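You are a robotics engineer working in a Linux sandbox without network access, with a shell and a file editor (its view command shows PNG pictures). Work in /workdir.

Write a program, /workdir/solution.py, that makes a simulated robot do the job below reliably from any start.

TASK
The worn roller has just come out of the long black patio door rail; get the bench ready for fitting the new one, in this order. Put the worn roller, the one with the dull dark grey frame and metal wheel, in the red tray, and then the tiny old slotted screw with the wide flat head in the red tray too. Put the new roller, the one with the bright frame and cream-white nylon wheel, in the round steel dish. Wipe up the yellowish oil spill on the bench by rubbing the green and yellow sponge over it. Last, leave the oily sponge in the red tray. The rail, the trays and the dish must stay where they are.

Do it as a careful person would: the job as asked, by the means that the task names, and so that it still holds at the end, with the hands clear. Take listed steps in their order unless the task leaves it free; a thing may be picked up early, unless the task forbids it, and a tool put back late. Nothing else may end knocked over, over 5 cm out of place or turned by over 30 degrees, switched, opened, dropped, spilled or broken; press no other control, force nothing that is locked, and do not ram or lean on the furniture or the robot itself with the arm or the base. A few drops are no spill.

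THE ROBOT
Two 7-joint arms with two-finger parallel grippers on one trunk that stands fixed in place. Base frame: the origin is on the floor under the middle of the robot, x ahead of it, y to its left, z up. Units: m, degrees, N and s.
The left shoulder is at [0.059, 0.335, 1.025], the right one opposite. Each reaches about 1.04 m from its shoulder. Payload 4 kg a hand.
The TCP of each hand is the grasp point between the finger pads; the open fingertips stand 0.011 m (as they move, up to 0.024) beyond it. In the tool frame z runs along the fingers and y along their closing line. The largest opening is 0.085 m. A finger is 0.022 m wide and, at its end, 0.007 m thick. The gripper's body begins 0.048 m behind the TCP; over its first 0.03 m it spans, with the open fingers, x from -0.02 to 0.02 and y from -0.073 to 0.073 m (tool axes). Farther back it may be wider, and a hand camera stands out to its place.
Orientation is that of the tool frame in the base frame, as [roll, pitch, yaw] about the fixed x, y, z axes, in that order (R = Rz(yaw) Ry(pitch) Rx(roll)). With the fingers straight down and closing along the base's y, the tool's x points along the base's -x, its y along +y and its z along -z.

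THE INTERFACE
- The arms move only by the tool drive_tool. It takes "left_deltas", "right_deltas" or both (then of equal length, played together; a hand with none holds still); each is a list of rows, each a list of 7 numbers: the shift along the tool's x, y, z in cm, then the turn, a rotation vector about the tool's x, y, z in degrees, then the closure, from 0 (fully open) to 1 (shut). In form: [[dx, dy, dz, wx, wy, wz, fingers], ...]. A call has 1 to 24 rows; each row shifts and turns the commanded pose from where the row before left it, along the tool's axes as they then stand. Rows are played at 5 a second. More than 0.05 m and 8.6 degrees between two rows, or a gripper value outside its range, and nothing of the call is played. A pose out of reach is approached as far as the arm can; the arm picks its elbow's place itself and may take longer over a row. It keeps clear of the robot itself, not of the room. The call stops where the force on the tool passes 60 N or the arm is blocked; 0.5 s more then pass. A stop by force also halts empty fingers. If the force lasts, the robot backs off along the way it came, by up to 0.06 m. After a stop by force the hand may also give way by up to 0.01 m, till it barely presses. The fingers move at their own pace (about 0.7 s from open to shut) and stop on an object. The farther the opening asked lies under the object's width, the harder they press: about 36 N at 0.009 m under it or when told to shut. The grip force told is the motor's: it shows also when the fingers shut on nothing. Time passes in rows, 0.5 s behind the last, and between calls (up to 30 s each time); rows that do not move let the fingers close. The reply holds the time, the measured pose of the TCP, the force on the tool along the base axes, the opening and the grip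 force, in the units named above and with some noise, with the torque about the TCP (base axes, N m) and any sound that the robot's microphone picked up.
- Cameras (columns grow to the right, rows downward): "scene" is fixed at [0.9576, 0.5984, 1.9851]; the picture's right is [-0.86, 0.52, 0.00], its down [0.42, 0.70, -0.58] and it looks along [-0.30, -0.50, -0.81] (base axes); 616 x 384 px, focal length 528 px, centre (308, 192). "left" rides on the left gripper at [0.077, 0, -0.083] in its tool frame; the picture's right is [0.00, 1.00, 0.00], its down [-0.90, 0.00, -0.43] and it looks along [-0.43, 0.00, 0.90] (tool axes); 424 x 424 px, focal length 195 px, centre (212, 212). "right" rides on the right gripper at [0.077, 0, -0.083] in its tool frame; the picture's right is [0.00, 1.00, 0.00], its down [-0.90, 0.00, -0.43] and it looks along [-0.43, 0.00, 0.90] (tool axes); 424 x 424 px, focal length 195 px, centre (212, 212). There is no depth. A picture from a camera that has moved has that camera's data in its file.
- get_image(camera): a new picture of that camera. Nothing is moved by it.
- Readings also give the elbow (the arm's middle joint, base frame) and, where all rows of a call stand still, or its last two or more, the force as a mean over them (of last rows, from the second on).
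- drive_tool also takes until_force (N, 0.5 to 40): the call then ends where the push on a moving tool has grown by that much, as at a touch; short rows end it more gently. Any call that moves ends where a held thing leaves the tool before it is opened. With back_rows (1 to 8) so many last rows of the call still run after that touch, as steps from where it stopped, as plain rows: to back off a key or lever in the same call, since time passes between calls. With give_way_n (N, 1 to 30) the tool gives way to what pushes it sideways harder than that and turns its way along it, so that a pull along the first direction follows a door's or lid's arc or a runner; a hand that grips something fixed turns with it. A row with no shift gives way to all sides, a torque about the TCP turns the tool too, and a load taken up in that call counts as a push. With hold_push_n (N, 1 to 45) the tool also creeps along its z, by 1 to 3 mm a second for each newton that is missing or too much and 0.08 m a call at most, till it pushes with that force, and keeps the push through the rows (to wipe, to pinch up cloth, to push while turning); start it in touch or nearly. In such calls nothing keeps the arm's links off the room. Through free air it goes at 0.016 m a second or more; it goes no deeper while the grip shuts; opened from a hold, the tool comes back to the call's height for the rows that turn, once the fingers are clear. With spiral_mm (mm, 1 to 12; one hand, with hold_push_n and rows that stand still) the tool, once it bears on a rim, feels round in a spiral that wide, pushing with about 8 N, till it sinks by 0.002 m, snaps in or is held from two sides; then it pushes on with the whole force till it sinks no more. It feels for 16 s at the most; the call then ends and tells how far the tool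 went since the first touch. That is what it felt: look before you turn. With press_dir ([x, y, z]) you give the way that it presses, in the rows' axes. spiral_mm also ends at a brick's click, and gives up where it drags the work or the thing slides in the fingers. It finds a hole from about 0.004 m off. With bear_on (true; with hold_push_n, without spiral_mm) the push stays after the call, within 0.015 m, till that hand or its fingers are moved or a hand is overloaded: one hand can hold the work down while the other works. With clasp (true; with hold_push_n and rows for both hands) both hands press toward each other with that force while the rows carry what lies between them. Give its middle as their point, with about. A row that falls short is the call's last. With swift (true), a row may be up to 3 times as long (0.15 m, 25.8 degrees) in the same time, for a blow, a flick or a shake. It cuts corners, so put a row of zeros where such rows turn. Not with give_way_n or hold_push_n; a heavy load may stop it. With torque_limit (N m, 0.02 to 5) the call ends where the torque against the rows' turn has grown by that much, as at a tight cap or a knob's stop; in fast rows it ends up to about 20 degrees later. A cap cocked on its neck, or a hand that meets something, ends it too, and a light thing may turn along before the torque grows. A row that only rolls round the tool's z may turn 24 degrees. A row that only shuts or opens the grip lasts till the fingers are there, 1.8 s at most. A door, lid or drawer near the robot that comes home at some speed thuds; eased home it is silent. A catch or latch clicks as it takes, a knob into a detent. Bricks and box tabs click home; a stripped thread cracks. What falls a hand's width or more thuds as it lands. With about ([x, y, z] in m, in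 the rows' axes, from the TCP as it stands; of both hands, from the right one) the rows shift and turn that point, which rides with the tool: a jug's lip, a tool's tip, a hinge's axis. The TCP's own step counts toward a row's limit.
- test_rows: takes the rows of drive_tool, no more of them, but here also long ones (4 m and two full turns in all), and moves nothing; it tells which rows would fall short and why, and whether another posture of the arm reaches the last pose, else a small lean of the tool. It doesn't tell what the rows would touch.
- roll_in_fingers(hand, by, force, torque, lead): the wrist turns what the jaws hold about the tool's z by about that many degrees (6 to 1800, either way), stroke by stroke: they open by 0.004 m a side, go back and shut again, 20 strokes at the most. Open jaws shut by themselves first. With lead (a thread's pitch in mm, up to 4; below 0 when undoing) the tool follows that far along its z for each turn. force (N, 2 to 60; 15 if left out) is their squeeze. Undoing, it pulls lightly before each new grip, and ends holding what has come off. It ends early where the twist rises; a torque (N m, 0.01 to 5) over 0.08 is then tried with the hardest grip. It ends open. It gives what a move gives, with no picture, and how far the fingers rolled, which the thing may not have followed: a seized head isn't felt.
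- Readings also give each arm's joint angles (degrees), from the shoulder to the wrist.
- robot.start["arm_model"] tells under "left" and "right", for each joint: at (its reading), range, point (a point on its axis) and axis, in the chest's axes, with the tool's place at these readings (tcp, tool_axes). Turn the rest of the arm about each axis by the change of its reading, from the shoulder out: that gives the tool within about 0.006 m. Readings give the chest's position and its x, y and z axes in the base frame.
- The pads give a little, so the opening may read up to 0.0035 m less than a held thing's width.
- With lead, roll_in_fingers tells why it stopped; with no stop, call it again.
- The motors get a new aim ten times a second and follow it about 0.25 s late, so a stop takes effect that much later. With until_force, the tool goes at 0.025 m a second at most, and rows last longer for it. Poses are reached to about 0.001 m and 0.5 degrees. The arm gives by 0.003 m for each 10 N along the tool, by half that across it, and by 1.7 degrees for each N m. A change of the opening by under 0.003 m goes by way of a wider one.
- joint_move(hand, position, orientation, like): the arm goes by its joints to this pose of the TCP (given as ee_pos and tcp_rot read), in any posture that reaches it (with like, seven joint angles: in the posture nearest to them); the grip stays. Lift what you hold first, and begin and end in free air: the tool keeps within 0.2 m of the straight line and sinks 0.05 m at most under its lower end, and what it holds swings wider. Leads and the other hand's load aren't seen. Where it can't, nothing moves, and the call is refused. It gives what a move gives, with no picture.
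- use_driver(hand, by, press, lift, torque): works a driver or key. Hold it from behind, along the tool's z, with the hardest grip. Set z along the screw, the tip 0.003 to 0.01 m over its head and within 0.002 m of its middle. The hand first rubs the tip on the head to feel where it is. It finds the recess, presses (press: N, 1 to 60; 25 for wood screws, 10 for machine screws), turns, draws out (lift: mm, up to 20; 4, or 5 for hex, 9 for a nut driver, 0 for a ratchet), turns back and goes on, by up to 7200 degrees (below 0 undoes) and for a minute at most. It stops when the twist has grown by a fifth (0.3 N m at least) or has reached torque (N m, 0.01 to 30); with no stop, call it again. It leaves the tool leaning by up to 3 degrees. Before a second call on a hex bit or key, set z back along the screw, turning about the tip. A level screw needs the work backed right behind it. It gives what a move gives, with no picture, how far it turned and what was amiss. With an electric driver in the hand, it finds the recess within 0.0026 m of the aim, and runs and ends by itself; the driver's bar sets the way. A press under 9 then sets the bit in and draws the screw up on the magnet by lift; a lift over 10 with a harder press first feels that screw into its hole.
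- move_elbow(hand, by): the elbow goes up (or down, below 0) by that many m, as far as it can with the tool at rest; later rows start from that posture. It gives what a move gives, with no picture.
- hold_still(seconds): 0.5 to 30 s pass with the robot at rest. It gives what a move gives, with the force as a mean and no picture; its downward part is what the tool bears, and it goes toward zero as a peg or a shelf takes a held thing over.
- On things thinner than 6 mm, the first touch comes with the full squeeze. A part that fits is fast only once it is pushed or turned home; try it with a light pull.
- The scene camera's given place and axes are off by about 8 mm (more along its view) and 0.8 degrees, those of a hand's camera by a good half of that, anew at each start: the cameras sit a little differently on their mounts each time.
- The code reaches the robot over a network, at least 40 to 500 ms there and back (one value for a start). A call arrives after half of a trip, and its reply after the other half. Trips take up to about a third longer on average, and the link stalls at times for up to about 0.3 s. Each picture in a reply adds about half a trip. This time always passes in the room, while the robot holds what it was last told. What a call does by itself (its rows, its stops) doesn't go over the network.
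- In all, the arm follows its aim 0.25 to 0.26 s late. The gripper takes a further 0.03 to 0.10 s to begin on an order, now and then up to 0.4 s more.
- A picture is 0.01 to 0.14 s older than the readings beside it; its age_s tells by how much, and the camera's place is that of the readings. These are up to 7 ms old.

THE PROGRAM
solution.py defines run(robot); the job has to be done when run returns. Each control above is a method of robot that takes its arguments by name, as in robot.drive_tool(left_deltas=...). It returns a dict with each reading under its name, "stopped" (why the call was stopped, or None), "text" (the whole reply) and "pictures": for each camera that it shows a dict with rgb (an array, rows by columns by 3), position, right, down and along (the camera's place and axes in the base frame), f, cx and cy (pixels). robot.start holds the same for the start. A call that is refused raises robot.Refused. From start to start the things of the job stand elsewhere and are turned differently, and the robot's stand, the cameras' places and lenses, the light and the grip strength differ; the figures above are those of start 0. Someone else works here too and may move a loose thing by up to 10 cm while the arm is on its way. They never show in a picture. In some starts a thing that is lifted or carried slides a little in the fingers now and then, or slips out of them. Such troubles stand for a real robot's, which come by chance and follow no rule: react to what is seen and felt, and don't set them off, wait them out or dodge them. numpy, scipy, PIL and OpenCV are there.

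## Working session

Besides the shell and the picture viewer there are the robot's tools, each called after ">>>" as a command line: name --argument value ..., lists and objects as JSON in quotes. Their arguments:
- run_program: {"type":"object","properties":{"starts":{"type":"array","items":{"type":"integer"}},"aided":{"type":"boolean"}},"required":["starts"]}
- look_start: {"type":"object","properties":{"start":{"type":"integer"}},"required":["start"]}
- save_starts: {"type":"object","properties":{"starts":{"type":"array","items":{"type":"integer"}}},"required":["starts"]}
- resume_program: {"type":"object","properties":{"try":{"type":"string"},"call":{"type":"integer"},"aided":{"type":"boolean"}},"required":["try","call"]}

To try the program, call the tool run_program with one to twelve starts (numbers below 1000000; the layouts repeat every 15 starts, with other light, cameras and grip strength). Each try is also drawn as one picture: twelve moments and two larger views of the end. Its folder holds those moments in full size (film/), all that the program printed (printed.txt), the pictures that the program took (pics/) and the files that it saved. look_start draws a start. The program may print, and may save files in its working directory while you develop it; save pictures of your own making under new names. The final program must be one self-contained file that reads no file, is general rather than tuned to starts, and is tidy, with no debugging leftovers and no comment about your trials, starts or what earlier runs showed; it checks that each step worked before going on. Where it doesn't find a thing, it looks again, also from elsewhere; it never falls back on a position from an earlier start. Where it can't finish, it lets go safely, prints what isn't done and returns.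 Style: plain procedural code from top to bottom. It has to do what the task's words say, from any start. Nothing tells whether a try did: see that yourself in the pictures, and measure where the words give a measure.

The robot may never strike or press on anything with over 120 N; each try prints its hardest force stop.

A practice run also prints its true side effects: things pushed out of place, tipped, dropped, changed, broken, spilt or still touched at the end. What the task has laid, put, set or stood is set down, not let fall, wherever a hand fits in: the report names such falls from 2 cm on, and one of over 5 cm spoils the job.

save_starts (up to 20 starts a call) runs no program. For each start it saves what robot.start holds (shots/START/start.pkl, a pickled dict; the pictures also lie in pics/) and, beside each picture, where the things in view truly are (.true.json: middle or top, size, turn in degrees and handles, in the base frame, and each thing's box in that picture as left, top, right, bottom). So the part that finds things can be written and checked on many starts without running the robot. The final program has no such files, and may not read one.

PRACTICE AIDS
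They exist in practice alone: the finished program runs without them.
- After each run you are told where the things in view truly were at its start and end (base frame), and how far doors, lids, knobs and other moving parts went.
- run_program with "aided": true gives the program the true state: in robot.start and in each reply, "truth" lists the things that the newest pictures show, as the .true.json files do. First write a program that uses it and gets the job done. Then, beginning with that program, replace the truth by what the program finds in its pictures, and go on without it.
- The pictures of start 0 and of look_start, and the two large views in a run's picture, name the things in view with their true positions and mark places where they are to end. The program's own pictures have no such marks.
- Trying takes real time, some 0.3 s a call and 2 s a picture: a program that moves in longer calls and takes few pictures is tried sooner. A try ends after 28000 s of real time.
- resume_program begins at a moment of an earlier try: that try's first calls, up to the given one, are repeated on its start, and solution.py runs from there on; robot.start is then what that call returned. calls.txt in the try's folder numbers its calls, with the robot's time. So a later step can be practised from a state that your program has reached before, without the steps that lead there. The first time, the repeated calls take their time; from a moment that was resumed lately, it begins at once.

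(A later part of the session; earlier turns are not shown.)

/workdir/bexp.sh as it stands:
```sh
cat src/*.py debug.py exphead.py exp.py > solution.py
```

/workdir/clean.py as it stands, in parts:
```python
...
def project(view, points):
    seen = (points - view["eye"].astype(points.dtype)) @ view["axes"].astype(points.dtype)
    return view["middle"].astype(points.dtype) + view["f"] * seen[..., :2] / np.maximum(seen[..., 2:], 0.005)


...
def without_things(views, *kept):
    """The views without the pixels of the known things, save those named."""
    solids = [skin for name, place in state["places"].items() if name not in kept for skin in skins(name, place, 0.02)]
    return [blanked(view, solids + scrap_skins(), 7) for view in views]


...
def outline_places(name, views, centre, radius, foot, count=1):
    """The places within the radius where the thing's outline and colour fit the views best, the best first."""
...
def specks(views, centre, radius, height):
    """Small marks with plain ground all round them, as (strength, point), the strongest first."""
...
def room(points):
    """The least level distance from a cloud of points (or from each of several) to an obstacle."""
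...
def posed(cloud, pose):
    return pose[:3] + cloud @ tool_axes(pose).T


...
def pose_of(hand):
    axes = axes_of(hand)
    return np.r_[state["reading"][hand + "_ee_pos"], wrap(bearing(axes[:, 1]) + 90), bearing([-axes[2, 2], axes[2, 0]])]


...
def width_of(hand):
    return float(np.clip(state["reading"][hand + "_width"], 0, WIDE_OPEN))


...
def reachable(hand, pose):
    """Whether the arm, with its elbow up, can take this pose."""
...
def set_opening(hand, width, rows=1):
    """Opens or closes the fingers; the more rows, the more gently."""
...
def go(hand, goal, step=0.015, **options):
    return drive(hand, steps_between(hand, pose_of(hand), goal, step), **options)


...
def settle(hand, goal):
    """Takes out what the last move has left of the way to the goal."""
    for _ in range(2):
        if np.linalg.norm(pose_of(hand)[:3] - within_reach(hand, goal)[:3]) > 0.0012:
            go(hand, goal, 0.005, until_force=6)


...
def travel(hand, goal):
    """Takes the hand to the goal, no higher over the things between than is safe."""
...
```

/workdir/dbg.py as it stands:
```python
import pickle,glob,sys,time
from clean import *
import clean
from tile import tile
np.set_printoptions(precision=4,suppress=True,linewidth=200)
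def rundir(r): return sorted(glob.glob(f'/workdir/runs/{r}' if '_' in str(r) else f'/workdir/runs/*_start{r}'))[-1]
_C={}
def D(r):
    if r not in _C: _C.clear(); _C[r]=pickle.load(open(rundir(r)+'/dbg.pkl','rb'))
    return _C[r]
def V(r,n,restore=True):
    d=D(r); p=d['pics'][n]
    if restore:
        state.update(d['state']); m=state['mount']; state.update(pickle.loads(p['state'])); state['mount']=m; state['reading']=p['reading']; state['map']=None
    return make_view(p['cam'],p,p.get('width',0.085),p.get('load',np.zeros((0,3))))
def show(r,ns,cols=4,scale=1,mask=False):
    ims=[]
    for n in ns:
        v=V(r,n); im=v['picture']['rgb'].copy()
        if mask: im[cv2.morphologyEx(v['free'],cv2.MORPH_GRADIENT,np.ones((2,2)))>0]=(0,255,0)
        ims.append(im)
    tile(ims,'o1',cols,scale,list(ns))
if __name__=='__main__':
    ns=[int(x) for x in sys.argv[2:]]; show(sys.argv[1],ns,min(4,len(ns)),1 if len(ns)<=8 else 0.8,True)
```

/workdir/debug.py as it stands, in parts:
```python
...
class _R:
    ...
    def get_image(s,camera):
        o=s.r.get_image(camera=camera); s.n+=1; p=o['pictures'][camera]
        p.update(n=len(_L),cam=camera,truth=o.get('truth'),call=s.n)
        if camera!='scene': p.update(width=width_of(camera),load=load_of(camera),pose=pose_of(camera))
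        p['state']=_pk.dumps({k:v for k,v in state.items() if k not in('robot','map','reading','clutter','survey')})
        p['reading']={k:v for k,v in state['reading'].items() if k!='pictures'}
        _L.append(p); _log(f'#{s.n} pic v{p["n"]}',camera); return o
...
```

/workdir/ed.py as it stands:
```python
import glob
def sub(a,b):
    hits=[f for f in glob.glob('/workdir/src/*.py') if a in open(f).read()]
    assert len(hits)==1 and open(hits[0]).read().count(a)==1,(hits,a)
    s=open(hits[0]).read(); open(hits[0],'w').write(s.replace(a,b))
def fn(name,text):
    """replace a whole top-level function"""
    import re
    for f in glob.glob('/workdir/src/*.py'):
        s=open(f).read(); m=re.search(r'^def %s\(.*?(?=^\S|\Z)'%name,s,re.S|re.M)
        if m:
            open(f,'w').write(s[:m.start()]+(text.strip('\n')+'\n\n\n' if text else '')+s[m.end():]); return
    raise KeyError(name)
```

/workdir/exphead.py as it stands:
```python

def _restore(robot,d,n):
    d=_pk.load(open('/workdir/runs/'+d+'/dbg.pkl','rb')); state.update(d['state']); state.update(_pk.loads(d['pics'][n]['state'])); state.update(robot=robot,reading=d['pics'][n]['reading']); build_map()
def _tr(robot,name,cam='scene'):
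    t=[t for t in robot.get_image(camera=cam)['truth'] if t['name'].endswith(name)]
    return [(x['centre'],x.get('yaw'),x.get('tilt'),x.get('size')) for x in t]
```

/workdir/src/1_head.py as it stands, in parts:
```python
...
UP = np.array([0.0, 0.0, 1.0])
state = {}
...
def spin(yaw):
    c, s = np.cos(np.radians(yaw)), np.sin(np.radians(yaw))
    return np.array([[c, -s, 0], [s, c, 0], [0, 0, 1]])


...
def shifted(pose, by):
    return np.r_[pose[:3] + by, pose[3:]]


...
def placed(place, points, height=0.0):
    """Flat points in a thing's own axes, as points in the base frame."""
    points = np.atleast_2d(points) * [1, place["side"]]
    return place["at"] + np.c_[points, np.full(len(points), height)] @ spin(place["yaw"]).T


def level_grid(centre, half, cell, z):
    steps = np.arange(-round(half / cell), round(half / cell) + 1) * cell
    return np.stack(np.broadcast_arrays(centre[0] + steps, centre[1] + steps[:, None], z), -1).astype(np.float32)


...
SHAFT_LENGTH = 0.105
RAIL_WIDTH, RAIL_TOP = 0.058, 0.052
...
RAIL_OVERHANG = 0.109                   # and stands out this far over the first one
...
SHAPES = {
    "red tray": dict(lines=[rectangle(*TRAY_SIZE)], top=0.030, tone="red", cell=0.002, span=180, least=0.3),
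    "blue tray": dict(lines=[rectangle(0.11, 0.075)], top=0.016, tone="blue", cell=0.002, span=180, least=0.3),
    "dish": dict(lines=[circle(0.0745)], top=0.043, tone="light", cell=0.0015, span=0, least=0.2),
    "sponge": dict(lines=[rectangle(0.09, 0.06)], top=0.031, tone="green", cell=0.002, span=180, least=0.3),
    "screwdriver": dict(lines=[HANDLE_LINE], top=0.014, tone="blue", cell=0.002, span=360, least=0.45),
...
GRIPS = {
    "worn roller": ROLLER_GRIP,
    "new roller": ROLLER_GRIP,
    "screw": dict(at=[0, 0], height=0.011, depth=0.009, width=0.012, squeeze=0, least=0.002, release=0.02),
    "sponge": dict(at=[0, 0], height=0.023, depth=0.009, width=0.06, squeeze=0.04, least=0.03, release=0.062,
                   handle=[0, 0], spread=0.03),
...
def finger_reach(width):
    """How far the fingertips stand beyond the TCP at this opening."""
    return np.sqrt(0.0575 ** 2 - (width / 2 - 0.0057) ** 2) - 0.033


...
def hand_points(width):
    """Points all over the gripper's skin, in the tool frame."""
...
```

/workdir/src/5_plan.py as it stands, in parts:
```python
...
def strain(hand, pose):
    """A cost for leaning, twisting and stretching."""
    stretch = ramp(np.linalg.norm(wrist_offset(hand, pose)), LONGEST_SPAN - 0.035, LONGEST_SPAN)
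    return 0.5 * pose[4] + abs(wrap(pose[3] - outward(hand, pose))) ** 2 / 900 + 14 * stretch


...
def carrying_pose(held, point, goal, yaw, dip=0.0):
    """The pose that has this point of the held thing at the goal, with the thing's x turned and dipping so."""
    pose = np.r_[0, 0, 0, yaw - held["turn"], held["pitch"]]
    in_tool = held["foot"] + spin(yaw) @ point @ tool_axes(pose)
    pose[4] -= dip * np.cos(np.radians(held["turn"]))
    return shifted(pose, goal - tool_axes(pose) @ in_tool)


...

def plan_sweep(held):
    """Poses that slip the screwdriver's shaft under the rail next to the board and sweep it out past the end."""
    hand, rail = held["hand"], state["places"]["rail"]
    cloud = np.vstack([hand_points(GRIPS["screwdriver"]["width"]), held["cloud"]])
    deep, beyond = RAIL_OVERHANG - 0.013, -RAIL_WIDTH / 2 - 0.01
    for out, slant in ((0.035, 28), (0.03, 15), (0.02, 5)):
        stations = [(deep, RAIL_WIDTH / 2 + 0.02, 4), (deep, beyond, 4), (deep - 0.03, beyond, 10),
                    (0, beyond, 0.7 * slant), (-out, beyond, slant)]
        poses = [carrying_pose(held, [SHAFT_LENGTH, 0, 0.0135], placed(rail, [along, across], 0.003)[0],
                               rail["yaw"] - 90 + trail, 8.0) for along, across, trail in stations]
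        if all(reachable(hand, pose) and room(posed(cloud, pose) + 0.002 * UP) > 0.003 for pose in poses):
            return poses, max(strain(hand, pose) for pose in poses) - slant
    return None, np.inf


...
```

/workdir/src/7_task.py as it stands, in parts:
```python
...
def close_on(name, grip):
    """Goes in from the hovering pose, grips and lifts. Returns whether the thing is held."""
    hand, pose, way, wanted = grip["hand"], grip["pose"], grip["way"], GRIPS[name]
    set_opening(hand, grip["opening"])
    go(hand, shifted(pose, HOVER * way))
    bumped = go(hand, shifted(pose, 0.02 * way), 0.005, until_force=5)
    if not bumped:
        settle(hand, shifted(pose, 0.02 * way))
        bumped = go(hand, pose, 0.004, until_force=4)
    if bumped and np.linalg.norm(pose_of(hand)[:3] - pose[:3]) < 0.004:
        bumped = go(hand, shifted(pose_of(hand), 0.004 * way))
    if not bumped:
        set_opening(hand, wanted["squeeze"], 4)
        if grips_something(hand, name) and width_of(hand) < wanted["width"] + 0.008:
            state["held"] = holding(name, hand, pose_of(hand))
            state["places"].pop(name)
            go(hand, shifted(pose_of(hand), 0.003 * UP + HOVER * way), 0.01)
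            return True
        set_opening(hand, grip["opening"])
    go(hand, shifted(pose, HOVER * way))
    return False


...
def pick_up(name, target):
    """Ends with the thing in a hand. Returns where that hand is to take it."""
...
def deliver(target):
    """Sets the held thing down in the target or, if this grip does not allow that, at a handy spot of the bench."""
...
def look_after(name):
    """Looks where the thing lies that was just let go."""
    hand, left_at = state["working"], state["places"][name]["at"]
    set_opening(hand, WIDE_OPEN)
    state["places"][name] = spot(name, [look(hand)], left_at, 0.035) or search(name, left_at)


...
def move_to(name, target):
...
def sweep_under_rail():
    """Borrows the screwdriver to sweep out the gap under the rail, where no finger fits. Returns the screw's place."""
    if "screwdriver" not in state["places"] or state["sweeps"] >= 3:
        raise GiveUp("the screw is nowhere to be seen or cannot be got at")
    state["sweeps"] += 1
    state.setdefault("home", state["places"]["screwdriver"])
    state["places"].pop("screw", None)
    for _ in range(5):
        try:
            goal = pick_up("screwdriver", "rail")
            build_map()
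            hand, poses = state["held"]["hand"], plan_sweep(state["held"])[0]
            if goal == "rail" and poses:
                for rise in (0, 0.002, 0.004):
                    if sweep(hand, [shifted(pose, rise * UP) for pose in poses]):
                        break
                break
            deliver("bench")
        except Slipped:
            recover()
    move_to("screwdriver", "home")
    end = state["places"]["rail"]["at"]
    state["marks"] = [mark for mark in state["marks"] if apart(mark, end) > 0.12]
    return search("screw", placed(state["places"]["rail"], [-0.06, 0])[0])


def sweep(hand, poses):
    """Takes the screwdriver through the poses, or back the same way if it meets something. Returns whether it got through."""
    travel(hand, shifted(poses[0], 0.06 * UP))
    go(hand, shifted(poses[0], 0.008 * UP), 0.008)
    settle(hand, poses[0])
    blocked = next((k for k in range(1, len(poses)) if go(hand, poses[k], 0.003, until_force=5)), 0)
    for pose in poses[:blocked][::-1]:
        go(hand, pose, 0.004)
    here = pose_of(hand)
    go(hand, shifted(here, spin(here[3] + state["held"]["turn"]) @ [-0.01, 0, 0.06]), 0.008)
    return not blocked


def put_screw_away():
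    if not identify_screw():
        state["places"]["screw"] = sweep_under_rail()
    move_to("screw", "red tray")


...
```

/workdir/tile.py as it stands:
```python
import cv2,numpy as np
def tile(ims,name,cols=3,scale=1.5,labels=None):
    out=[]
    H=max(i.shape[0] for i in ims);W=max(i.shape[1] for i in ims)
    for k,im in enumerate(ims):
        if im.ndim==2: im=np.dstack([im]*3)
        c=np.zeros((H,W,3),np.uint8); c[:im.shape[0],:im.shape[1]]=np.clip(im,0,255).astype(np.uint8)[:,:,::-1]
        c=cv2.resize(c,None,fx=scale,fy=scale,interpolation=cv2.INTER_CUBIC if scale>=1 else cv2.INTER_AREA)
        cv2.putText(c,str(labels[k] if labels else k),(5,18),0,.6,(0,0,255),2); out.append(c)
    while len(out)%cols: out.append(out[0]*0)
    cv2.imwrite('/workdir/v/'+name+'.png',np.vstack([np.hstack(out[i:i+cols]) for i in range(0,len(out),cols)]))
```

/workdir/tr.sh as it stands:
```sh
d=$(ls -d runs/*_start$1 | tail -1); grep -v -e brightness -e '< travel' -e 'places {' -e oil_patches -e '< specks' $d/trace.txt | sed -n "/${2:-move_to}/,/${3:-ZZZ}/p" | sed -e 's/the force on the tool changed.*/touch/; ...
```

```bash
cd /workdir && python - <<'E'
from dbg import *
last={}
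for p in D(13)['pics']:
    for t in p['truth']:
        if t['name'] in('patio door rail','old slotted screw'):
            k=(t['centre'],t.get('yaw'),t.get('tilt'))
            if last.get(t['name'])!=k: print(p['n'],p['call'],t['name'],k); last[t['name']]=k
show(13,[20,21,31,32],4,1)
E
```

```text
0 5 patio door rail ([0.479, 0.47, 0.898], -90.0, 0)
19 104 patio door rail ([0.47, 0.47, 0.898], -92.0, 0)
25 116 old slotted screw ([0.478, 0.097, 0.864], 168.0, 79)
```

View /workdir/v/o1.png

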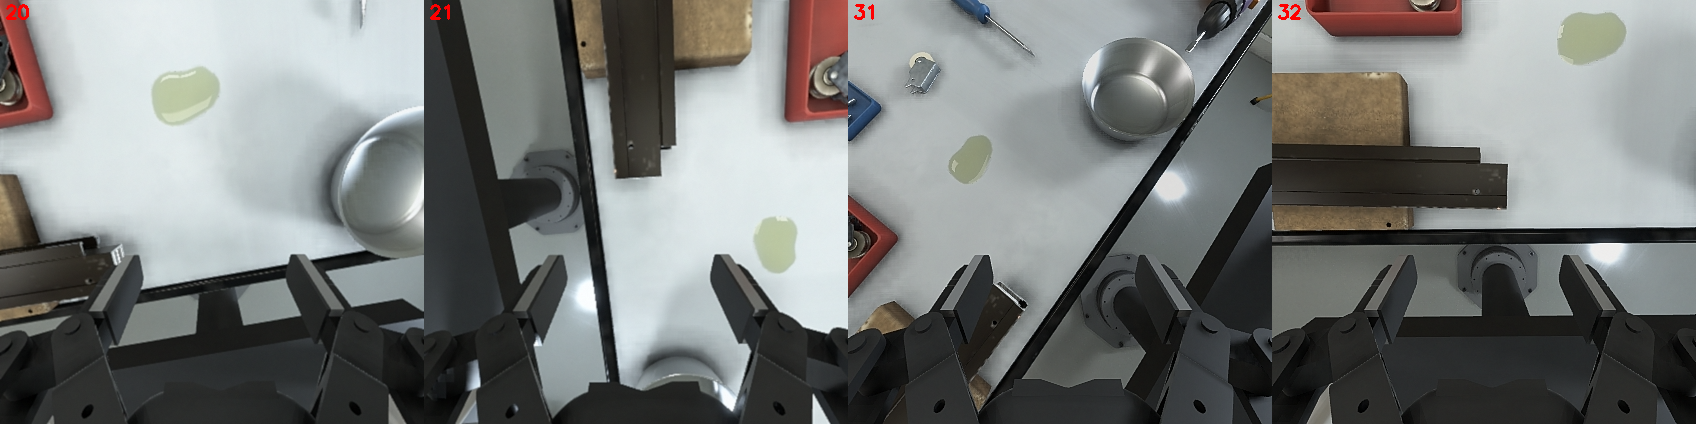

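```bash
cd /workdir && cat > exp.py <<'E'

def _run(robot):
    _restore(robot,'018_start13',18)
    state['reading']=robot.start; state['opening']['right']=0; state['working']='right'
    def rep(s):
        r=robot.hold_still(seconds=0.6); state['reading']=r
        t=[(t['centre'],t['yaw'],t['tilt'],t['foot_top_z']) for t in robot.get_image(camera='right')['truth'] if 'screwdriver' in t['name']]
        print(s,r['right_ee_pos'],r['right_wrist_force'],r['right_wrist_torque'],t)
    rep('high')
    p=np.array([0.2812,0.1325,0.8995,-176.0314,19.8])
    for dz in (0.008,0.004,0.002,0):
        go('right',shifted(p,dz*UP),0.008); settle('right',shifted(p,dz*UP)); rep('down')
    for dx in (0.03,0.05,0.055,0.06,0.065,0.075):
        go('right',shifted(p,np.array([dx,0,0])),0.003); rep('in')
    go('right',p,0.005); go('right',shifted(p,0.08*UP)); rep('out')
    state['opening']['left']=0.0
    for x in (0.42,0.394):
        t=np.array([x,0.0,0.8597+finger_reach(0),-90,0])
        travel('left',shifted(t,0.025*UP)); settle('left',shifted(t,0.025*UP)); go('left',shifted(t,-0.005*UP),0.002,until_force=3); print(pose_of('left')-t); go('left',shifted(t,0.03*UP))
E
sh bexp.sh
```

```text
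(no output)
```

>>> resume_program --try "018_start13" --call 69 --aided true

```text
start 13: the program ran to its end; ended at 217 s after 49 calls; force stops 0; side effects: screwdriver was pushed out of place; screwdriver is still touched; sponge was laid on the spill, not wiped over it; picture: runs/019_start13/film.png
truly, at the start (base frame, m): worn door roller middle [0.468, 0.083, 0.918], turned -70.0 degrees; red scrap tray middle [0.68, 0.17, 0.875], turned -90.0 degrees; new nylon roller middle [0.766, -0.104, 0.867], turned 102.0 degrees; parts dish middle [0.482, -0.257, 0.882], turned -159.0 degrees; sponge middle [0.83, 0.163, 0.876]; worn wheel at the rail's vice end middle [0.452, 0.099, 0.918], turned to 0.0 degrees (shut 0.0, open 360.0); deck board offcut middle [0.488, 0.234, 0.872], turned -90.0 degrees; driver chuck middle [0.453, -0.429, 0.885], turned to -0.0 degrees (shut 0.0, open 360.0); torque collar middle [0.451, -0.456, 0.885], turned to 80.0 degrees (shut 0.0, open 240.0); driver trigger middle [0.489, -0.494, 0.885], slid to -0.0 (shut 0.0, open 0.008); direction switch middle [0.419, -0.506, 0.885], slid to 0.014 (shut 0.0, open 0.014); cordless driver middle [0.499, -0.52, 0.885], turned 86.0 degrees; orange front battery latch middle [0.593, -0.498, 0.885], turned to -0.0 degrees (shut 0.0, open 7.0); nylon roller wheel middle [0.78, -0.123, 0.867], turned to -0.0 degrees (shut 0.0, open 360.0)
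truly, at the end (base frame, m): worn door roller middle [0.68, 0.126, 0.871], turned -45.0 degrees; red scrap tray middle [0.68, 0.17, 0.875], turned -90.0 degrees; new nylon roller middle [0.766, -0.104, 0.867], turned 102.0 degrees; parts dish middle [0.482, -0.257, 0.882], turned -159.0 degrees; sponge middle [0.83, 0.163, 0.876]; flat screwdriver middle [0.314, -0.436, 1.154], turned 158.0 degrees; deck board offcut middle [0.488, 0.234, 0.872], turned -90.0 degrees; direction switch middle [0.419, -0.506, 0.885], slid to 0.014 (shut 0.0, open 0.014); torque collar middle [0.451, -0.456, 0.885], turned to 80.0 degrees (shut 0.0, open 240.0); driver chuck middle [0.453, -0.429, 0.885], turned to -0.0 degrees (shut 0.0, open 360.0); worn wheel at the rail's vice end middle [0.658, 0.134, 0.871], turned to 1.8 degrees (shut 0.0, open 360.0); cordless driver middle [0.499, -0.52, 0.885], turned 86.0 degrees; driver trigger middle [0.489, -0.494, 0.885], slid to -0.0 (shut 0.0, open 0.008); orange front battery latch middle [0.593, -0.498, 0.885], turned to -0.0 degrees (shut 0.0, open 7.0); orange-latched battery middle [0.583, -0.526, 0.885], turned 86.0 degrees; nylon roller wheel middle [0.78, -0.123, 0.867], turned to -0.0 degrees (shut 0.0, open 360.0)
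truly, parts that move: worn wheel at the rail's vice end turns from 0 (shut) to 360 (open) degrees: 0 at the start, 0 to 1.8 on the way, 1.8 at the end; driver chuck turns from 0 (shut) to 360 (open) degrees: -0 at the start, -0 to -0 on the way, -0 at the end; torque collar turns from 0 (shut) to 240 (open) degrees: 80 at the start, 80 to 80 on the way, 80 at the end; driver trigger slides from 0 (shut) to 8 (open) mm: -0 at the start, -0 to -0 on the way, -0 at the end; direction switch slides from 0 (shut) to 14 (open) mm: 14 at the start, 14 to 14 on the way, 14 at the end; orange front battery latch turns from 0 (shut) to 7 (open) degrees: -0 at the start, -0 to -0 on the way, -0 at the end; nylon roller wheel turns from 0 (shut) to 360 (open) degrees: -0 at the start, -0 to -0 on the way, -0 at the end; pliers handle turns from 0 (shut) to 26 (open) degrees: 11 at the start, 11 to 11 on the way, 11 at the end
high [0.282, 0.1317, 0.957] [0.2, -0.7, -0.5] [-0.02, 0.01, 0.06] [([0.324, 0.135, 0.932], 4.0, 24, [0.9, 0.964])]
down [0.2812, 0.132, 0.9079] [0.0, 0.3, -1.9] [0.0, 0.02, 0.01] [([0.324, 0.135, 0.883], 4.0, 24, [0.851, 0.915])]
down [0.2818, 0.1328, 0.9035] [0.1, 0.6, -0.1] [-0.02, -0.15, 0.02] [([0.324, 0.136, 0.879], 4.0, 24, [0.846, 0.911])]
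down [0.2814, 0.1322, 0.9007] [0.8, 0.1, 2.4] [-0.01, -0.4, -0.09] [([0.324, 0.135, 0.877], 4.0, 23, [0.847, 0.907])]
down [0.2804, 0.1325, 0.8988] [0.1, 0.0, 3.6] [-0.01, -0.37, -0.06] [([0.323, 0.135, 0.876], 4.0, 23, [0.847, 0.904])]
in [0.3107, 0.1322, 0.8986] [0.0, -0.2, -1.8] [0.01, -0.04, -0.02] [([0.353, 0.135, 0.873], 4.0, 23, [0.846, 0.9])]
in [0.331, 0.1326, 0.8999] [0.2, -1.3, -0.7] [-0.04, -0.02, 0.01] [([0.374, 0.136, 0.875], 4.0, 23, [0.85, 0.9])]
in [0.3362, 0.1335, 0.8994] [0.1, 0.6, -0.5] [0.0, 0.02, 0.0] [([0.379, 0.137, 0.874], 4.0, 23, [0.85, 0.899])]
in [0.3406, 0.1327, 0.8994] [-2.9, 0.4, -1.4] [0.0, 0.09, 0.01] [([0.383, 0.136, 0.874], 4.0, 23, [0.848, 0.9])]
in [0.3408, 0.1326, 0.8995] [-9.9, -1.3, -0.1] [-0.02, 0.33, -0.04] [([0.383, 0.136, 0.874], 4.0, 23, [0.847, 0.901])]
in [0.3415, 0.1326, 0.9003] [-30.1, -3.3, 0.7] [-0.11, 0.82, -0.19] [([0.384, 0.136, 0.874], 5.0, 23, [0.845, 0.902])]
out [0.2815, 0.1334, 0.9779] [-0.4, 0.8, -0.9] [0.0, 0.0, -0.03] [([0.325, 0.136, 0.953], 4.0, 23, [0.927, 0.978])]
[ 2.50000000e-03  4.00000000e-04 -1.67807553e-05  4.00000000e-01
  0.00000000e+00]
[ 0.0012     -0.001       0.00498322  0.3         0.        ]
```

```bash
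cd /workdir && python - <<'E'
from ed import *
fn('plan_sweep','''
def plan_sweep(held):
    """Poses that slip the screwdriver's tip under the rail next to the board and sweep it out past the end, ever deeper."""
    hand, rail = held["hand"], state["places"]["rail"]
    cloud = np.vstack([hand_points(GRIPS["screwdriver"]["width"]), held["cloud"]])
    inner, outer, clear = RAIL_OVERHANG - 0.013, -0.035, RAIL_WIDTH / 2 + 0.015
    stations = [station for depth in (0.005, -0.016, -0.037)
                for station in ([inner, clear], [inner, depth], [outer, depth], [outer, clear])]
    poses = [carrying_pose(held, [SHAFT_LENGTH, 0, 0.0135], tip, rail["yaw"] - 86, 9.5) for tip in placed(rail, stations, 0.005)]
    if all(reachable(hand, pose) and room(posed(cloud, pose)) > 0.003 for pose in poses):
        return poses, max(strain(hand, pose) for pose in poses)
    return None, np.inf
''')
sub("""                for rise in (0, 0.002, 0.004):
                    if sweep(hand, [shifted(pose, rise * UP) for pose in poses]):
                        break
                break
""","""                sweep(hand, poses)
                break
""")
fn('sweep','''
def sweep(hand, poses):
    """Feels for the bench with the screwdriver's tip, then takes the tip through the poses just above it."""
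    shaft, across, _ = spin(poses[0][3] + state["held"]["turn"]).T
    travel(hand, shifted(poses[0], 0.06 * UP))
    go(hand, shifted(poses[0], 0.015 * UP), 0.008)
    for rise in np.arange(0.011, 0, -0.0015):
        go(hand, shifted(poses[0], rise * UP))
        if np.dot(state["reading"][hand + "_wrist_torque"], across) < -0.11:
            break
    rise = (pose_of(hand)[2] + 0.0015 - poses[0][2]) * UP
    for pose in poses:
        if go(hand, shifted(pose, rise), 0.004, until_force=5):
            break
    here = pose_of(hand)
    go(hand, shifted(here, shaft * np.dot(poses[0][:3] - here[:3], shaft)), 0.004)
    go(hand, shifted(pose_of(hand), 0.06 * UP), 0.008)
''')
E
cat > exp.py <<'E'

def _run(robot):
    _restore(robot,'018_start13',18)
    state['sweeps']=2
    _sw=globals()['go']
    def go2(*a,**k):
        r=_sw(*a,**k)
        if k.get('until_force')==5 and state['held']:
            tr=robot.get_image(camera='right')['truth']
            print(r,pose_of('right')[:3],state['reading']['right_wrist_torque'],[(t['centre'],t['foot_top_z']) for t in tr if 'screw' in t['name']])
        return r
    globals()['go']=go2
    try:
        state['places']['screw']=sweep_under_rail()
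        move_to('screw','red tray')
    except GiveUp as e: print(e)
E
sh bexp.sh; grep 'pic v18' runs/018_start13/trace.txt
```

```text
    #60 pic v18 right
      #450 pic v180 right
      #452 pic v181 right
      #454 pic v182 right
      #457 pic v183 left
      #459 pic v184 left
      #461 pic v185 left
      #463 pic v186 left
      #465 pic v187 left
    #467 pic v188 left
      #469 pic v189 left
```

>>> resume_program --try "018_start13" --call 60 --aided true

```text
start 13: the program ran to its end; ended at 316 s after 107 calls; force stops 0; side effects: sponge was laid on the spill, not wiped over it; picture: runs/020_start13/film.png
truly, at the start (base frame, m): worn door roller middle [0.468, 0.083, 0.918], turned -70.0 degrees; red scrap tray middle [0.68, 0.17, 0.875], turned -90.0 degrees; new nylon roller middle [0.766, -0.104, 0.867], turned 102.0 degrees; parts dish middle [0.482, -0.257, 0.882], turned -159.0 degrees; sponge middle [0.83, 0.163, 0.876]; worn wheel at the rail's vice end middle [0.452, 0.099, 0.918], turned to 0.0 degrees (shut 0.0, open 360.0); deck board offcut middle [0.488, 0.234, 0.872], turned -90.0 degrees; driver chuck middle [0.453, -0.429, 0.885], turned to -0.0 degrees (shut 0.0, open 360.0); torque collar middle [0.451, -0.456, 0.885], turned to 80.0 degrees (shut 0.0, open 240.0); driver trigger middle [0.489, -0.494, 0.885], slid to -0.0 (shut 0.0, open 0.008); direction switch middle [0.419, -0.506, 0.885], slid to 0.014 (shut 0.0, open 0.014); cordless driver middle [0.499, -0.52, 0.885], turned 86.0 degrees; orange front battery latch middle [0.593, -0.498, 0.885], turned to -0.0 degrees (shut 0.0, open 7.0); nylon roller wheel middle [0.78, -0.123, 0.867], turned to -0.0 degrees (shut 0.0, open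 360.0)
truly, at the end (base frame, m): worn door roller middle [0.68, 0.126, 0.871], turned -45.0 degrees; red scrap tray middle [0.68, 0.17, 0.875], turned -90.0 degrees; old slotted screw middle [0.485, 0.037, 0.864], turned -56.0 degrees; new nylon roller middle [0.766, -0.104, 0.867], turned 102.0 degrees; parts dish middle [0.482, -0.257, 0.882], turned -159.0 degrees; sponge middle [0.83, 0.163, 0.876]; worn wheel at the rail's vice end middle [0.658, 0.134, 0.871], turned to 1.8 degrees (shut 0.0, open 360.0); deck board offcut middle [0.488, 0.234, 0.872], turned -90.0 degrees; patio door rail middle [0.479, 0.47, 0.898], turned -90.0 degrees; old hollow rivet middle [0.72, 0.12, 0.866], turned -90.0 degrees; nylon roller wheel middle [0.78, -0.123, 0.867], turned to -0.0 degrees (shut 0.0, open 360.0); new hollow rivet middle [0.806, 0.018, 0.866], turned -172.0 degrees; new hollow rivet middle [0.823, -0.005, 0.866], turned 166.0 degrees; blue parts tray middle [0.835, 0.005, 0.868], turned 0.0 degrees; new hollow rivet middle [0.841, 0.014, 0.866], turned -160.0 degrees; flat screwdriver middle [0.749, -0.246, 0.873], turned 174.0 degrees
truly, parts that move: worn wheel at the rail's vice end turns from 0 (shut) to 360 (open) degrees: 0 at the start, 0 to 1.8 on the way, 1.8 at the end; driver chuck turns from 0 (shut) to 360 (open) degrees: -0 at the start, -0 to -0 on the way, -0 at the end; torque collar turns from 0 (shut) to 240 (open) degrees: 80 at the start, 80 to 80 on the way, 80 at the end; driver trigger slides from 0 (shut) to 8 (open) mm: -0 at the start, -0 to -0 on the way, -0 at the end; direction switch slides from 0 (shut) to 14 (open) mm: 14 at the start, 14 to 14 on the way, 14 at the end; orange front battery latch turns from 0 (shut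) to 7 (open) degrees: -0 at the start, -0 to -0 on the way, -0 at the end; nylon roller wheel turns from 0 (shut) to 360 (open) degrees: -0 at the start, -0 to -0 on the way, -0 at the end; pliers handle turns from 0 (shut) to 26 (open) degrees: 11 at the start, 11 to 11 on the way, 11 at the end
False [0.2873 0.1313 0.9063] [-0.03, -0.01, 0.0] [([0.33, 0.134, 0.879], [0.848, 0.911])]
False [0.327  0.1318 0.9077] [-0.02, -0.04, -0.01] [([0.369, 0.135, 0.88], [0.848, 0.913])]
False [3.284e-01 3.000e-04 9.074e-01] [0.05, -0.01, 0.0] [([0.37, 0.003, 0.88], [0.848, 0.912])]
False [0.2868 0.0012 0.9079] [0.0, -0.06, 0.0] [([0.329, 0.004, 0.88], [0.848, 0.913])]
False [0.287  0.1336 0.9078] [-0.02, -0.03, -0.03] [([0.329, 0.137, 0.877], [0.852, 0.903])]
False [0.3484 0.1314 0.9059] [0.03, -0.02, 0.0] [([0.391, 0.134, 0.875], [0.85, 0.9])]
False [0.3483 0.002  0.9066] [0.04, -0.01, 0.02] [([0.391, 0.005, 0.877], [0.854, 0.9])]
False [2.892e-01 9.000e-04 9.076e-01] [-0.03, -0.04, 0.0] [([0.332, 0.004, 0.878], [0.855, 0.901])]
False [0.287  0.1328 0.9079] [-0.01, -0.01, 0.0] [([0.33, 0.136, 0.878], [0.856, 0.901])]
False [0.3683 0.1327 0.9075] [0.03, -0.03, 0.05] [([0.411, 0.136, 0.878], [0.856, 0.9])]
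False [ 3.654e-01 -6.000e-04  9.086e-01] [0.01, 0.01, 0.03] [([0.408, 0.003, 0.879], [0.856, 0.902])]
False [0.2883 0.0024 0.906 ] [0.02, -0.03, -0.01] [([0.331, 0.006, 0.877], [0.856, 0.898])]
the screw is nowhere to be seen or cannot be got at
```

```bash
cd /workdir && python - <<'E'
from dbg import *
ims=[];ns=[]
P=np.array([0.485,0.037,0.864])
vs=[]
for p in D(13)['pics'][15:27]:
    v=V(13,p['n']); vs.append(v); u=project(v,P).round().astype(int)
    if (u>30).all() and (u<394).all():
        im=p['rgb'].copy(); w=without_things([v],'screw')[0]; im[cv2.morphologyEx(w['free'],cv2.MORPH_GRADIENT,np.ones((2,2)))>0]=(0,255,0)
        ims.append(im[u[1]-30:u[1]+30,u[0]-30:u[0]+30]); ns.append(p['n'])
        print(p['n'],specks([w],P,0.02,0.87)[:2])
print(specks(without_things(vs,'screw'),P,0.1,0.87)[:3])
tile(ims,'o1',5,4,ns)
E
```

```text
15 [(np.float32(0.025736103), array([0.468, 0.027, 0.87 ]))]
16 [(np.float32(0.021111267), array([0.466, 0.031, 0.87 ])), (np.float32(0.00055284885), array([0.503, 0.029, 0.87 ]))]
17 [(np.float32(0.013984462), array([0.468, 0.027, 0.87 ]))]
18 [(np.float32(0.02331492), array([0.467, 0.029, 0.87 ]))]
19 [(np.float32(0.04305698), array([0.468, 0.029, 0.87 ]))]
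20 [(np.float32(0.039020125), array([0.471, 0.03 , 0.87 ]))]
21 [(np.float32(0.04479944), array([0.478, 0.035, 0.87 ]))]
22 [(np.float32(0.045490988), array([0.479, 0.032, 0.87 ]))]
23 [(np.float32(0.042004474), array([0.487, 0.038, 0.87 ]))]
[(np.float32(0.0072188657), array([0.442, 0.127, 0.87 ])), (np.float32(0.007201104), array([0.503, 0.069, 0.87 ])), (np.float32(0.005723568), array([0.442, 0.075, 0.87 ]))]
```

View /workdir/v/o1.png

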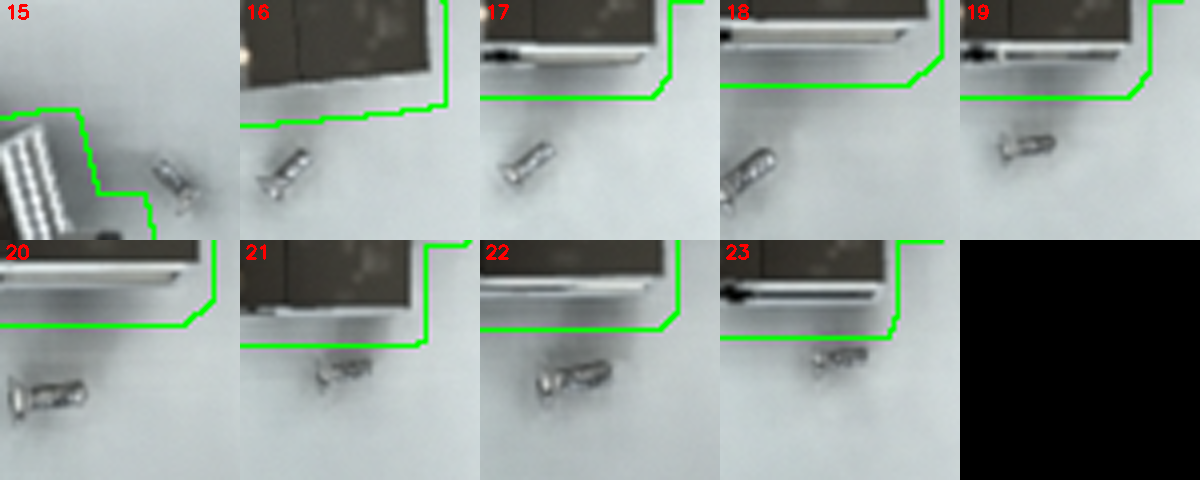

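```bash
cd /workdir && python - <<'E'
from dbg import *
ims=[];ns=[]
L=np.array([[-8,-5.8],[-8,5.8],[-7,5.8],[-4,2.5],[8,2.5],[8,-2.5],[-4,-2.5],[-7,-5.8],[-8,-5.8]])/1000
SHAPES['lying screw']=dict(lines=[L],top=0.004,tone='light',cell=0.0007,span=360,least=0.25)
for p in D(13)['pics'][15:]:
    t=[t for t in p['truth'] if t['name']=='old slotted screw']
    if not t: continue
    t=t[0];P=np.array(t['centre'])
    v=V(13,p['n']); w=without_things([v],'screw')
    a=outline_places('lying screw',w,P,0.01,0.8597); b=outline_places('screw',w,P,0.01,0.8597)
    print(p['n'],p['reading']['time'],t['centre'],t['yaw'],t['size'],'d%.2f'%np.linalg.norm(v['eye']-P),[(x['at'][:2],round(x['yaw']),round(x['score'],2)) for x in a+b],[round(float(s),3) for s,_ in specks(w,P,0.012,0.87)[:1]])
    g=level_grid(P,0.025,0.0002,0.864); im=cv2.remap(p['rgb'],project(v,g),None,cv2.INTER_CUBIC)
    if a: cv2.polylines(im,[((placed(a[0],L)[:,:2]-g[0,0,:2])/0.0002).astype(np.int32)],0,(255,0,0))
    ims.append(im); ns.append(p['n'])
tile(ims[:14],'o1',7,1,ns)
E
```

```text
15 257.0 [0.463, 0.025, 0.864] -29.0 [0.012, 0.012, 0.016] d0.26 [(array([0.467 , 0.0209]), 76, np.float64(0.27)), (array([0.4688, 0.0191]), 65, np.float64(0.29))] [0.032]
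16 260.4 [0.463, 0.025, 0.864] -29.0 [0.012, 0.012, 0.016] d0.23 [(array([0.459 , 0.0286]), -137, np.float64(0.27)), (array([0.4622, 0.0286]), 39, np.float64(0.4))] [0.038]
17 262.7 [0.463, 0.025, 0.864] -29.0 [0.012, 0.012, 0.016] d0.24 [(array([0.4631, 0.023 ]), 39, np.float64(0.3)), (array([0.4623, 0.026 ]), 39, np.float64(0.37))] [0.027]
18 264.7 [0.463, 0.025, 0.864] -29.0 [0.012, 0.012, 0.016] d0.18 [(array([0.4629, 0.0248]), 39, np.float64(0.24)), (array([0.4631, 0.0269]), 37, np.float64(0.28))] [0.033]
19 280.6 [0.469, 0.03, 0.864] -65.0 [0.012, 0.012, 0.016] d0.24 [(array([0.4681, 0.0298]), 7, np.float64(0.35)), (array([0.4703, 0.0304]), 0, np.float64(0.33))] [0.043]
20 282.6 [0.469, 0.03, 0.864] -65.0 [0.012, 0.012, 0.016] d0.17 [(array([0.468 , 0.0294]), 7, np.float64(0.34)), (array([0.4693, 0.0321]), 22, np.float64(0.26))] [0.039]
21 298.9 [0.48, 0.034, 0.864] -54.0 [0.012, 0.012, 0.016] d0.24 [(array([0.4786, 0.0341]), 11, np.float64(0.34)), (array([0.4807, 0.0362]), 5, np.float64(0.29))] [0.045]
22 300.9 [0.48, 0.034, 0.864] -54.0 [0.012, 0.012, 0.016] d0.17 [(array([0.4784, 0.034 ]), 5, np.float64(0.3)), (array([0.4794, 0.0355]), 7, np.float64(0.27))] [0.045]
23 315.5 [0.485, 0.037, 0.864] -56.0 [0.012, 0.012, 0.016] d0.24 [(array([0.4835, 0.038 ]), 9, np.float64(0.31)), (array([0.4854, 0.038 ]), 4, np.float64(0.27))] [0.042]
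```

View /workdir/v/o1.png

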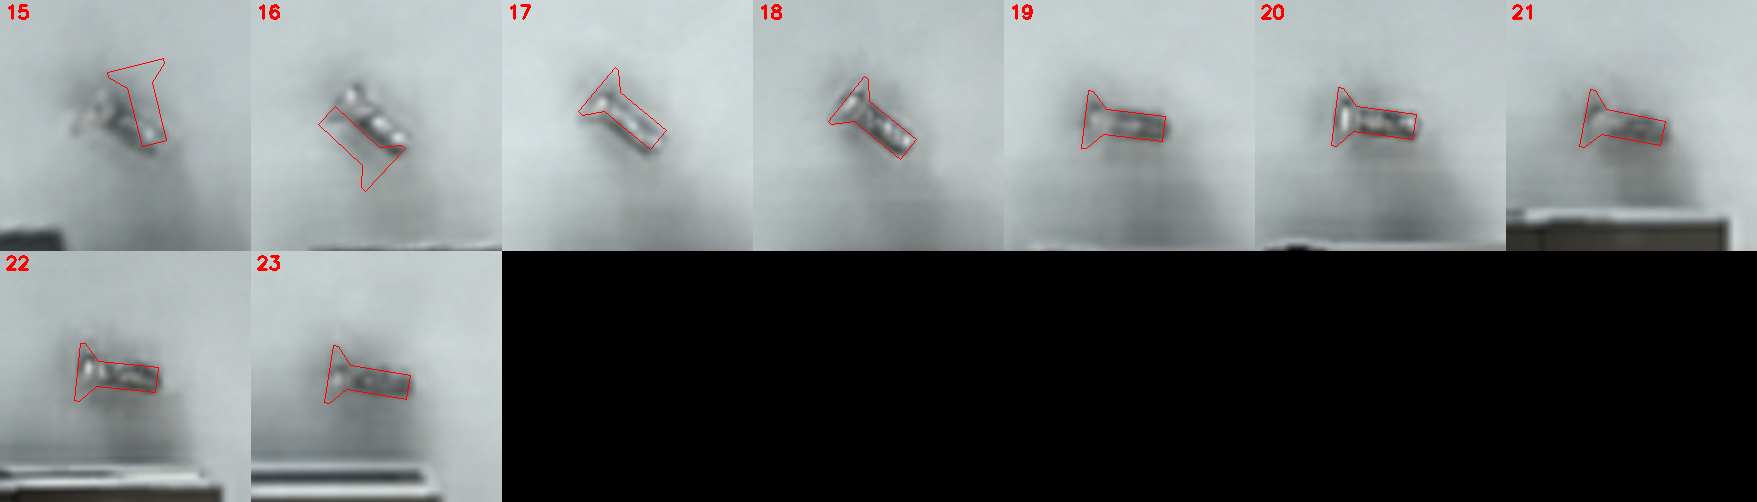

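```bash
cd /workdir && sh tr.sh 13 'move_to screw red' | head -64 | cut -c1-160
```

```text
> move_to screw red tray
 > pick_up screw red tray
 < plan_grip screw red tray => {hand=right pose=[ 0.4622 0.0207 0.8884 89.8141 30. ] opening=0.04 way=[-0.0016 -0.5 0.866 ] cost=18.23 goal=red tray} 
 #68 right 4 t 262.7 [0.4609, -0.0216, 0.9922] F [0.7, -0.1, -0.9] w 0.0848 g 0.1 
 #69 pic v17 right
 < spot screw [v17] [0.4622 0.0286 0.8597] 0.015 => {at=[0.4623 0.026 0.8597] score=0.3713 yaw=38.97} 
 < plan_grip screw red tray => {hand=right pose=[ 0.4623 0.0181 0.8884 89.8141 30. ] opening=0.04 way=[-0.0016 -0.5 0.866 ] cost=17.63 goal=red tray} 
 #70 right 3 t 264.7 [0.4614, -0.0059, 0.9339] F [-0.3, -0.1, 0.3] w 0.0848 g 0.1 
 #71 pic v18 right
 < spot screw [v18] [0.4623 0.026 0.8597] 0.015 => {at=[0.463 0.0269 0.8597] score=0.2797 yaw=37.15} 
 < spot screw [v17,v18] [0.463 0.0269 0.8597] 0.008 => {at=[0.4631 0.0269 0.8597] score=0.2927 yaw=37.31} 
 < plan_grip screw red tray => {hand=right pose=[ 0.4631 0.0189 0.8884 89.8141 30. ] opening=0.04 way=[-0.0016 -0.5 0.866 ] cost=17.63 goal=red tray} 
 > close_on screw {hand=right pose=[ 0.4631 0.0189 0.8884 89.8141 30. ] opening=0.04 way=[-0.0016 -0.5 0.866 ] cost=17.63 goal=red tray}
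 #72 right 3 t 267.1 [0.4613, -0.0059, 0.9339] F [-0.2, 0.1, -0.6] w 0.0405 g 0.1 
 #73 right 1 t 267.8 [0.4638, -0.0068, 0.9303] F [0.4, 0.3, 0.3] w 0.0405 g 0.0 
 #74 right 6 uf=5 t 269.6 [0.4641, 0.0094, 0.9037] F [1.0, -0.2, -0.1] w 0.0405 g 0.0 
 #75 right 1 uf=6 t 270.4 [0.4626, 0.0084, 0.9068] F [-0.1, 0.2, 0.3] w 0.0405 g 0.0 
 #76 right 1 uf=6 t 271.1 [0.4631, 0.0092, 0.9051] F [0.5, 0.5, 1.0] w 0.0405 g 0.1 
 #77 right 5 uf=4 t 272.7 [0.4628, 0.0195, 0.8883] F [-0.4, 0.3, -0.1] w 0.0405 g 0.0 
 #78 right 6 t 275.4 [0.4636, 0.0192, 0.8906] F [0.2, -1.1, 4.6] w 0.0018 g 30.9 
 #79 right 3 t 277.4 [0.4634, 0.019, 0.8908] F [0.0, 0.2, 0.5] w 0.0399 g 0.0 
 #80 right 4 t 278.8 [0.4617, -0.0068, 0.929] F [0.5, 0.0, 0.8] w 0.0399 g 0.1 
 < close_on => False (18.4s)
 < plan_grip screw red tray => {hand=right pose=[ 0.4631 0.0189 0.8884 89.8141 30. ] opening=0.04 way=[-0.0016 -0.5 0.866 ] cost=17.65 goal=red tray} 
 #81 right 3 t 280.6 [0.4639, -0.024, 0.9932] F [0.3, 0.1, -0.3] w 0.0852 g 0.0 
 #82 pic v19 right
 < spot screw [v19] [0.4631 0.0269 0.8597] 0.015 => {at=[0.4704 0.0306 0.8597] score=0.3414 yaw=0.01031} 
 < plan_grip screw red tray => {hand=right pose=[ 0.4704 0.0226 0.8884 89.8141 30. ] opening=0.04 way=[-0.0016 -0.5 0.866 ] cost=20.61 goal=red tray} 
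 #83 right 3 t 282.6 [0.4713, -0.0023, 0.9284] F [-0.8, -0.2, 0.6] w 0.0852 g 0.1 
 #84 pic v20 right
 < spot screw [v20] [0.4704 0.0306 0.8597] 0.015 => {at=[0.4693 0.032 0.8597] score=0.2686 yaw=21.75} 
 < spot screw [v19,v20] [0.4693 0.032 0.8597] 0.008 => {at=[0.4713 0.031 0.8597] yaw=0 score=0} 
 < plan_grip screw red tray => {hand=right pose=[ 0.4713 0.0246 0.8885 89.8141 20. ] opening=0.04 way=[-0.0011 -0.342 0.9397] cost=15.61 goal=red tray} 
 > close_on screw {hand=right pose=[ 0.4713 0.0246 0.8885 89.8141 20. ] opening=0.04 way=[-0.0011 -0.342 0.9397] cost=15.61 goal=red tray}
 #85 right 3 t 285.1 [0.4714, -0.0025, 0.9287] F [-0.3, -0.3, 0.3] w 0.0402 g 0.0 
 #86 right 2 t 286.1 [0.4707, 0.0089, 0.9357] F [-0.1, 0.5, 0.7] w 0.0402 g 0.0 
 #87 right 6 uf=5 t 287.9 [0.4696, 0.019, 0.9072] F [0.2, 0.1, 0.8] w 0.0402 g 0.0 
 #88 right 1 uf=6 t 288.6 [0.4725, 0.0175, 0.9083] F [0.4, 0.1, -0.1] w 0.0402 g 0.0 
 #89 right 1 uf=6 t 289.4 [0.47, 0.018, 0.907] F [-0.6, -1.1, -0.5] w 0.0402 g 0.0 
 #90 right 5 uf=4 t 290.9 [0.4724, 0.0227, 0.8887] F [-0.5, 0.3, -0.4] w 0.0402 g 0.2 
 #91 right 6 t 293.5 [0.473, 0.0225, 0.8927] F [-0.5, -2.0, 6.9] w 0.0001 g 28.1 
 #92 right 3 t 295.5 [0.473, 0.0223, 0.8929] F [0.1, -0.3, -0.6] w 0.0402 g 0.1 
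 #93 right 4 t 296.8 [0.4697, 0.0075, 0.9308] F [0.3, -0.1, 0.3] w 0.0402 g 0.1 
 < close_on => False (15.8s)
 < plan_grip screw red tray => {hand=right pose=[ 0.4713 0.0246 0.8885 89.8141 20. ] opening=0.04 way=[-0.0011 -0.342 0.9397] cost=15.61 goal=red tray} 
 #94 right 3 t 298.9 [0.4717, -0.0067, 1.001] F [-0.8, -0.4, 0.2] w 0.0853 g 0.0 
 #95 pic v21 right
 < spot screw [v21] [0.4713 0.031 0.8597] 0.015 => {at=[0.4807 0.0361 0.8597] score=0.3069 yaw=2.072} 
 < plan_grip screw red tray => {hand=right pose=[ 0.4807 0.0282 0.8884 89.8141 30. ] opening=0.022 way=[-0.0016 -0.5 0.866 ] cost=55.79 goal=red tray} 
 #96 right 3 t 300.9 [0.4799, 0.0042, 0.9307] F [0.1, -0.3, -0.2] w 0.0853 g 0.1 
 #97 pic v22 right
 < spot screw [v22] [0.4807 0.0361 0.8597] 0.015 => {at=[0.4787 0.0321 0.8597] yaw=0 score=0} 
 < plan_grip screw red tray => {hand=right pose=[ 0.4787 0.0242 0.8884 89.8141 30. ] opening=0.04 way=[-0.0016 -0.5 0.866 ] cost=27.71 goal=red tray} 
 > close_on screw {hand=right pose=[ 0.4787 0.0242 0.8884 89.8141 30. ] opening=0.04 way=[-0.0016 -0.5 0.866 ] cost=27.71 goal=red tray}
 #98 right 3 t 303.1 [0.4793, 0.0043, 0.9309] F [-0.2, 0.0, 0.3] w 0.04 g 0.0 
 #99 right 1 t 303.9 [0.4793, 0.0012, 0.9307] F [-0.1, 0.2, -0.8] w 0.04 g 0.1 
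 #100 right 6 uf=5 t 305.6 [0.48, 0.0147, 0.9063] F [0.0, 1.1, 0.9] w 0.04 g 0.0 
 #101 right 1 uf=6 t 306.4 [0.4786, 0.0139, 0.9061] F [-0.7, 0.5, -0.2] w 0.04 g 0.1 
 #102 right 6 uf=4 t 308.1 [0.4787, 0.0229, 0.8876] F [0.1, -0.4, 0.1] w 0.04 g 0.1 
 #103 right 6 t 310.7 [0.4786, 0.0231, 0.8886] F [-0.2, 0.0, 2.1] w 0.0017 g 30.9 
 #104 right 3 t 312.2 [0.4784, 0.023, 0.8877] F [-0.7, 0.5, -0.3] w 0.0399 g 0.0 
 #105 right 4 t 313.6 [0.4797, 0.0002, 0.9321] F [-0.3, -0.1, 0.1] w 0.0399 g 0.0 
 < close_on => False (17.8s)
 < plan_grip screw red tray => {hand=right pose=[ 0.4787 0.0242 0.8884 89.8141 30. ] opening=0.04 way=[-0.0016 -0.5 0.866 ] cost=27.71 goal=red tray} 
```

```bash
cd /workdir && python - <<'E'
from ed import *
sub('height=0.011, depth=0.009, width=0.012, squeeze=0, least=0.002,','height=0.0075, depth=0.005, width=0.012, squeeze=0, least=0.0007,')
sub("""    if not bumped:
        set_opening(hand, wanted["squeeze"], 4)
""","""    if not bumped:
        if name == "screw" and go(hand, shifted(pose, -0.008 * UP), 0.002, until_force=3):
            go(hand, shifted(pose_of(hand), (finger_reach(0) - finger_reach(grip["opening"]) + 0.0008) * UP))
        set_opening(hand, wanted["squeeze"], 4)
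""")
E
cat > exp.py <<'E'

def _run(robot):
    _restore(robot,'020_start13',17)
    def tr(s):
        print(s,[(t['centre'],t['yaw'],t['tilt']) for t in robot.get_image(camera=state['working'])['truth'] if 'slotted' in t['name']],width_of(state['working']))
    try:
        for k in range(4):
            pick_up('screw','red tray'); tr('held')
            deliver(['bench','dish','bench','red tray'][k]); look_after('screw'); tr('down'); print(state['places']['screw'])
    except (GiveUp,Slipped) as e: print(repr(e))
E
sh bexp.sh
```

```text
(no output)
```

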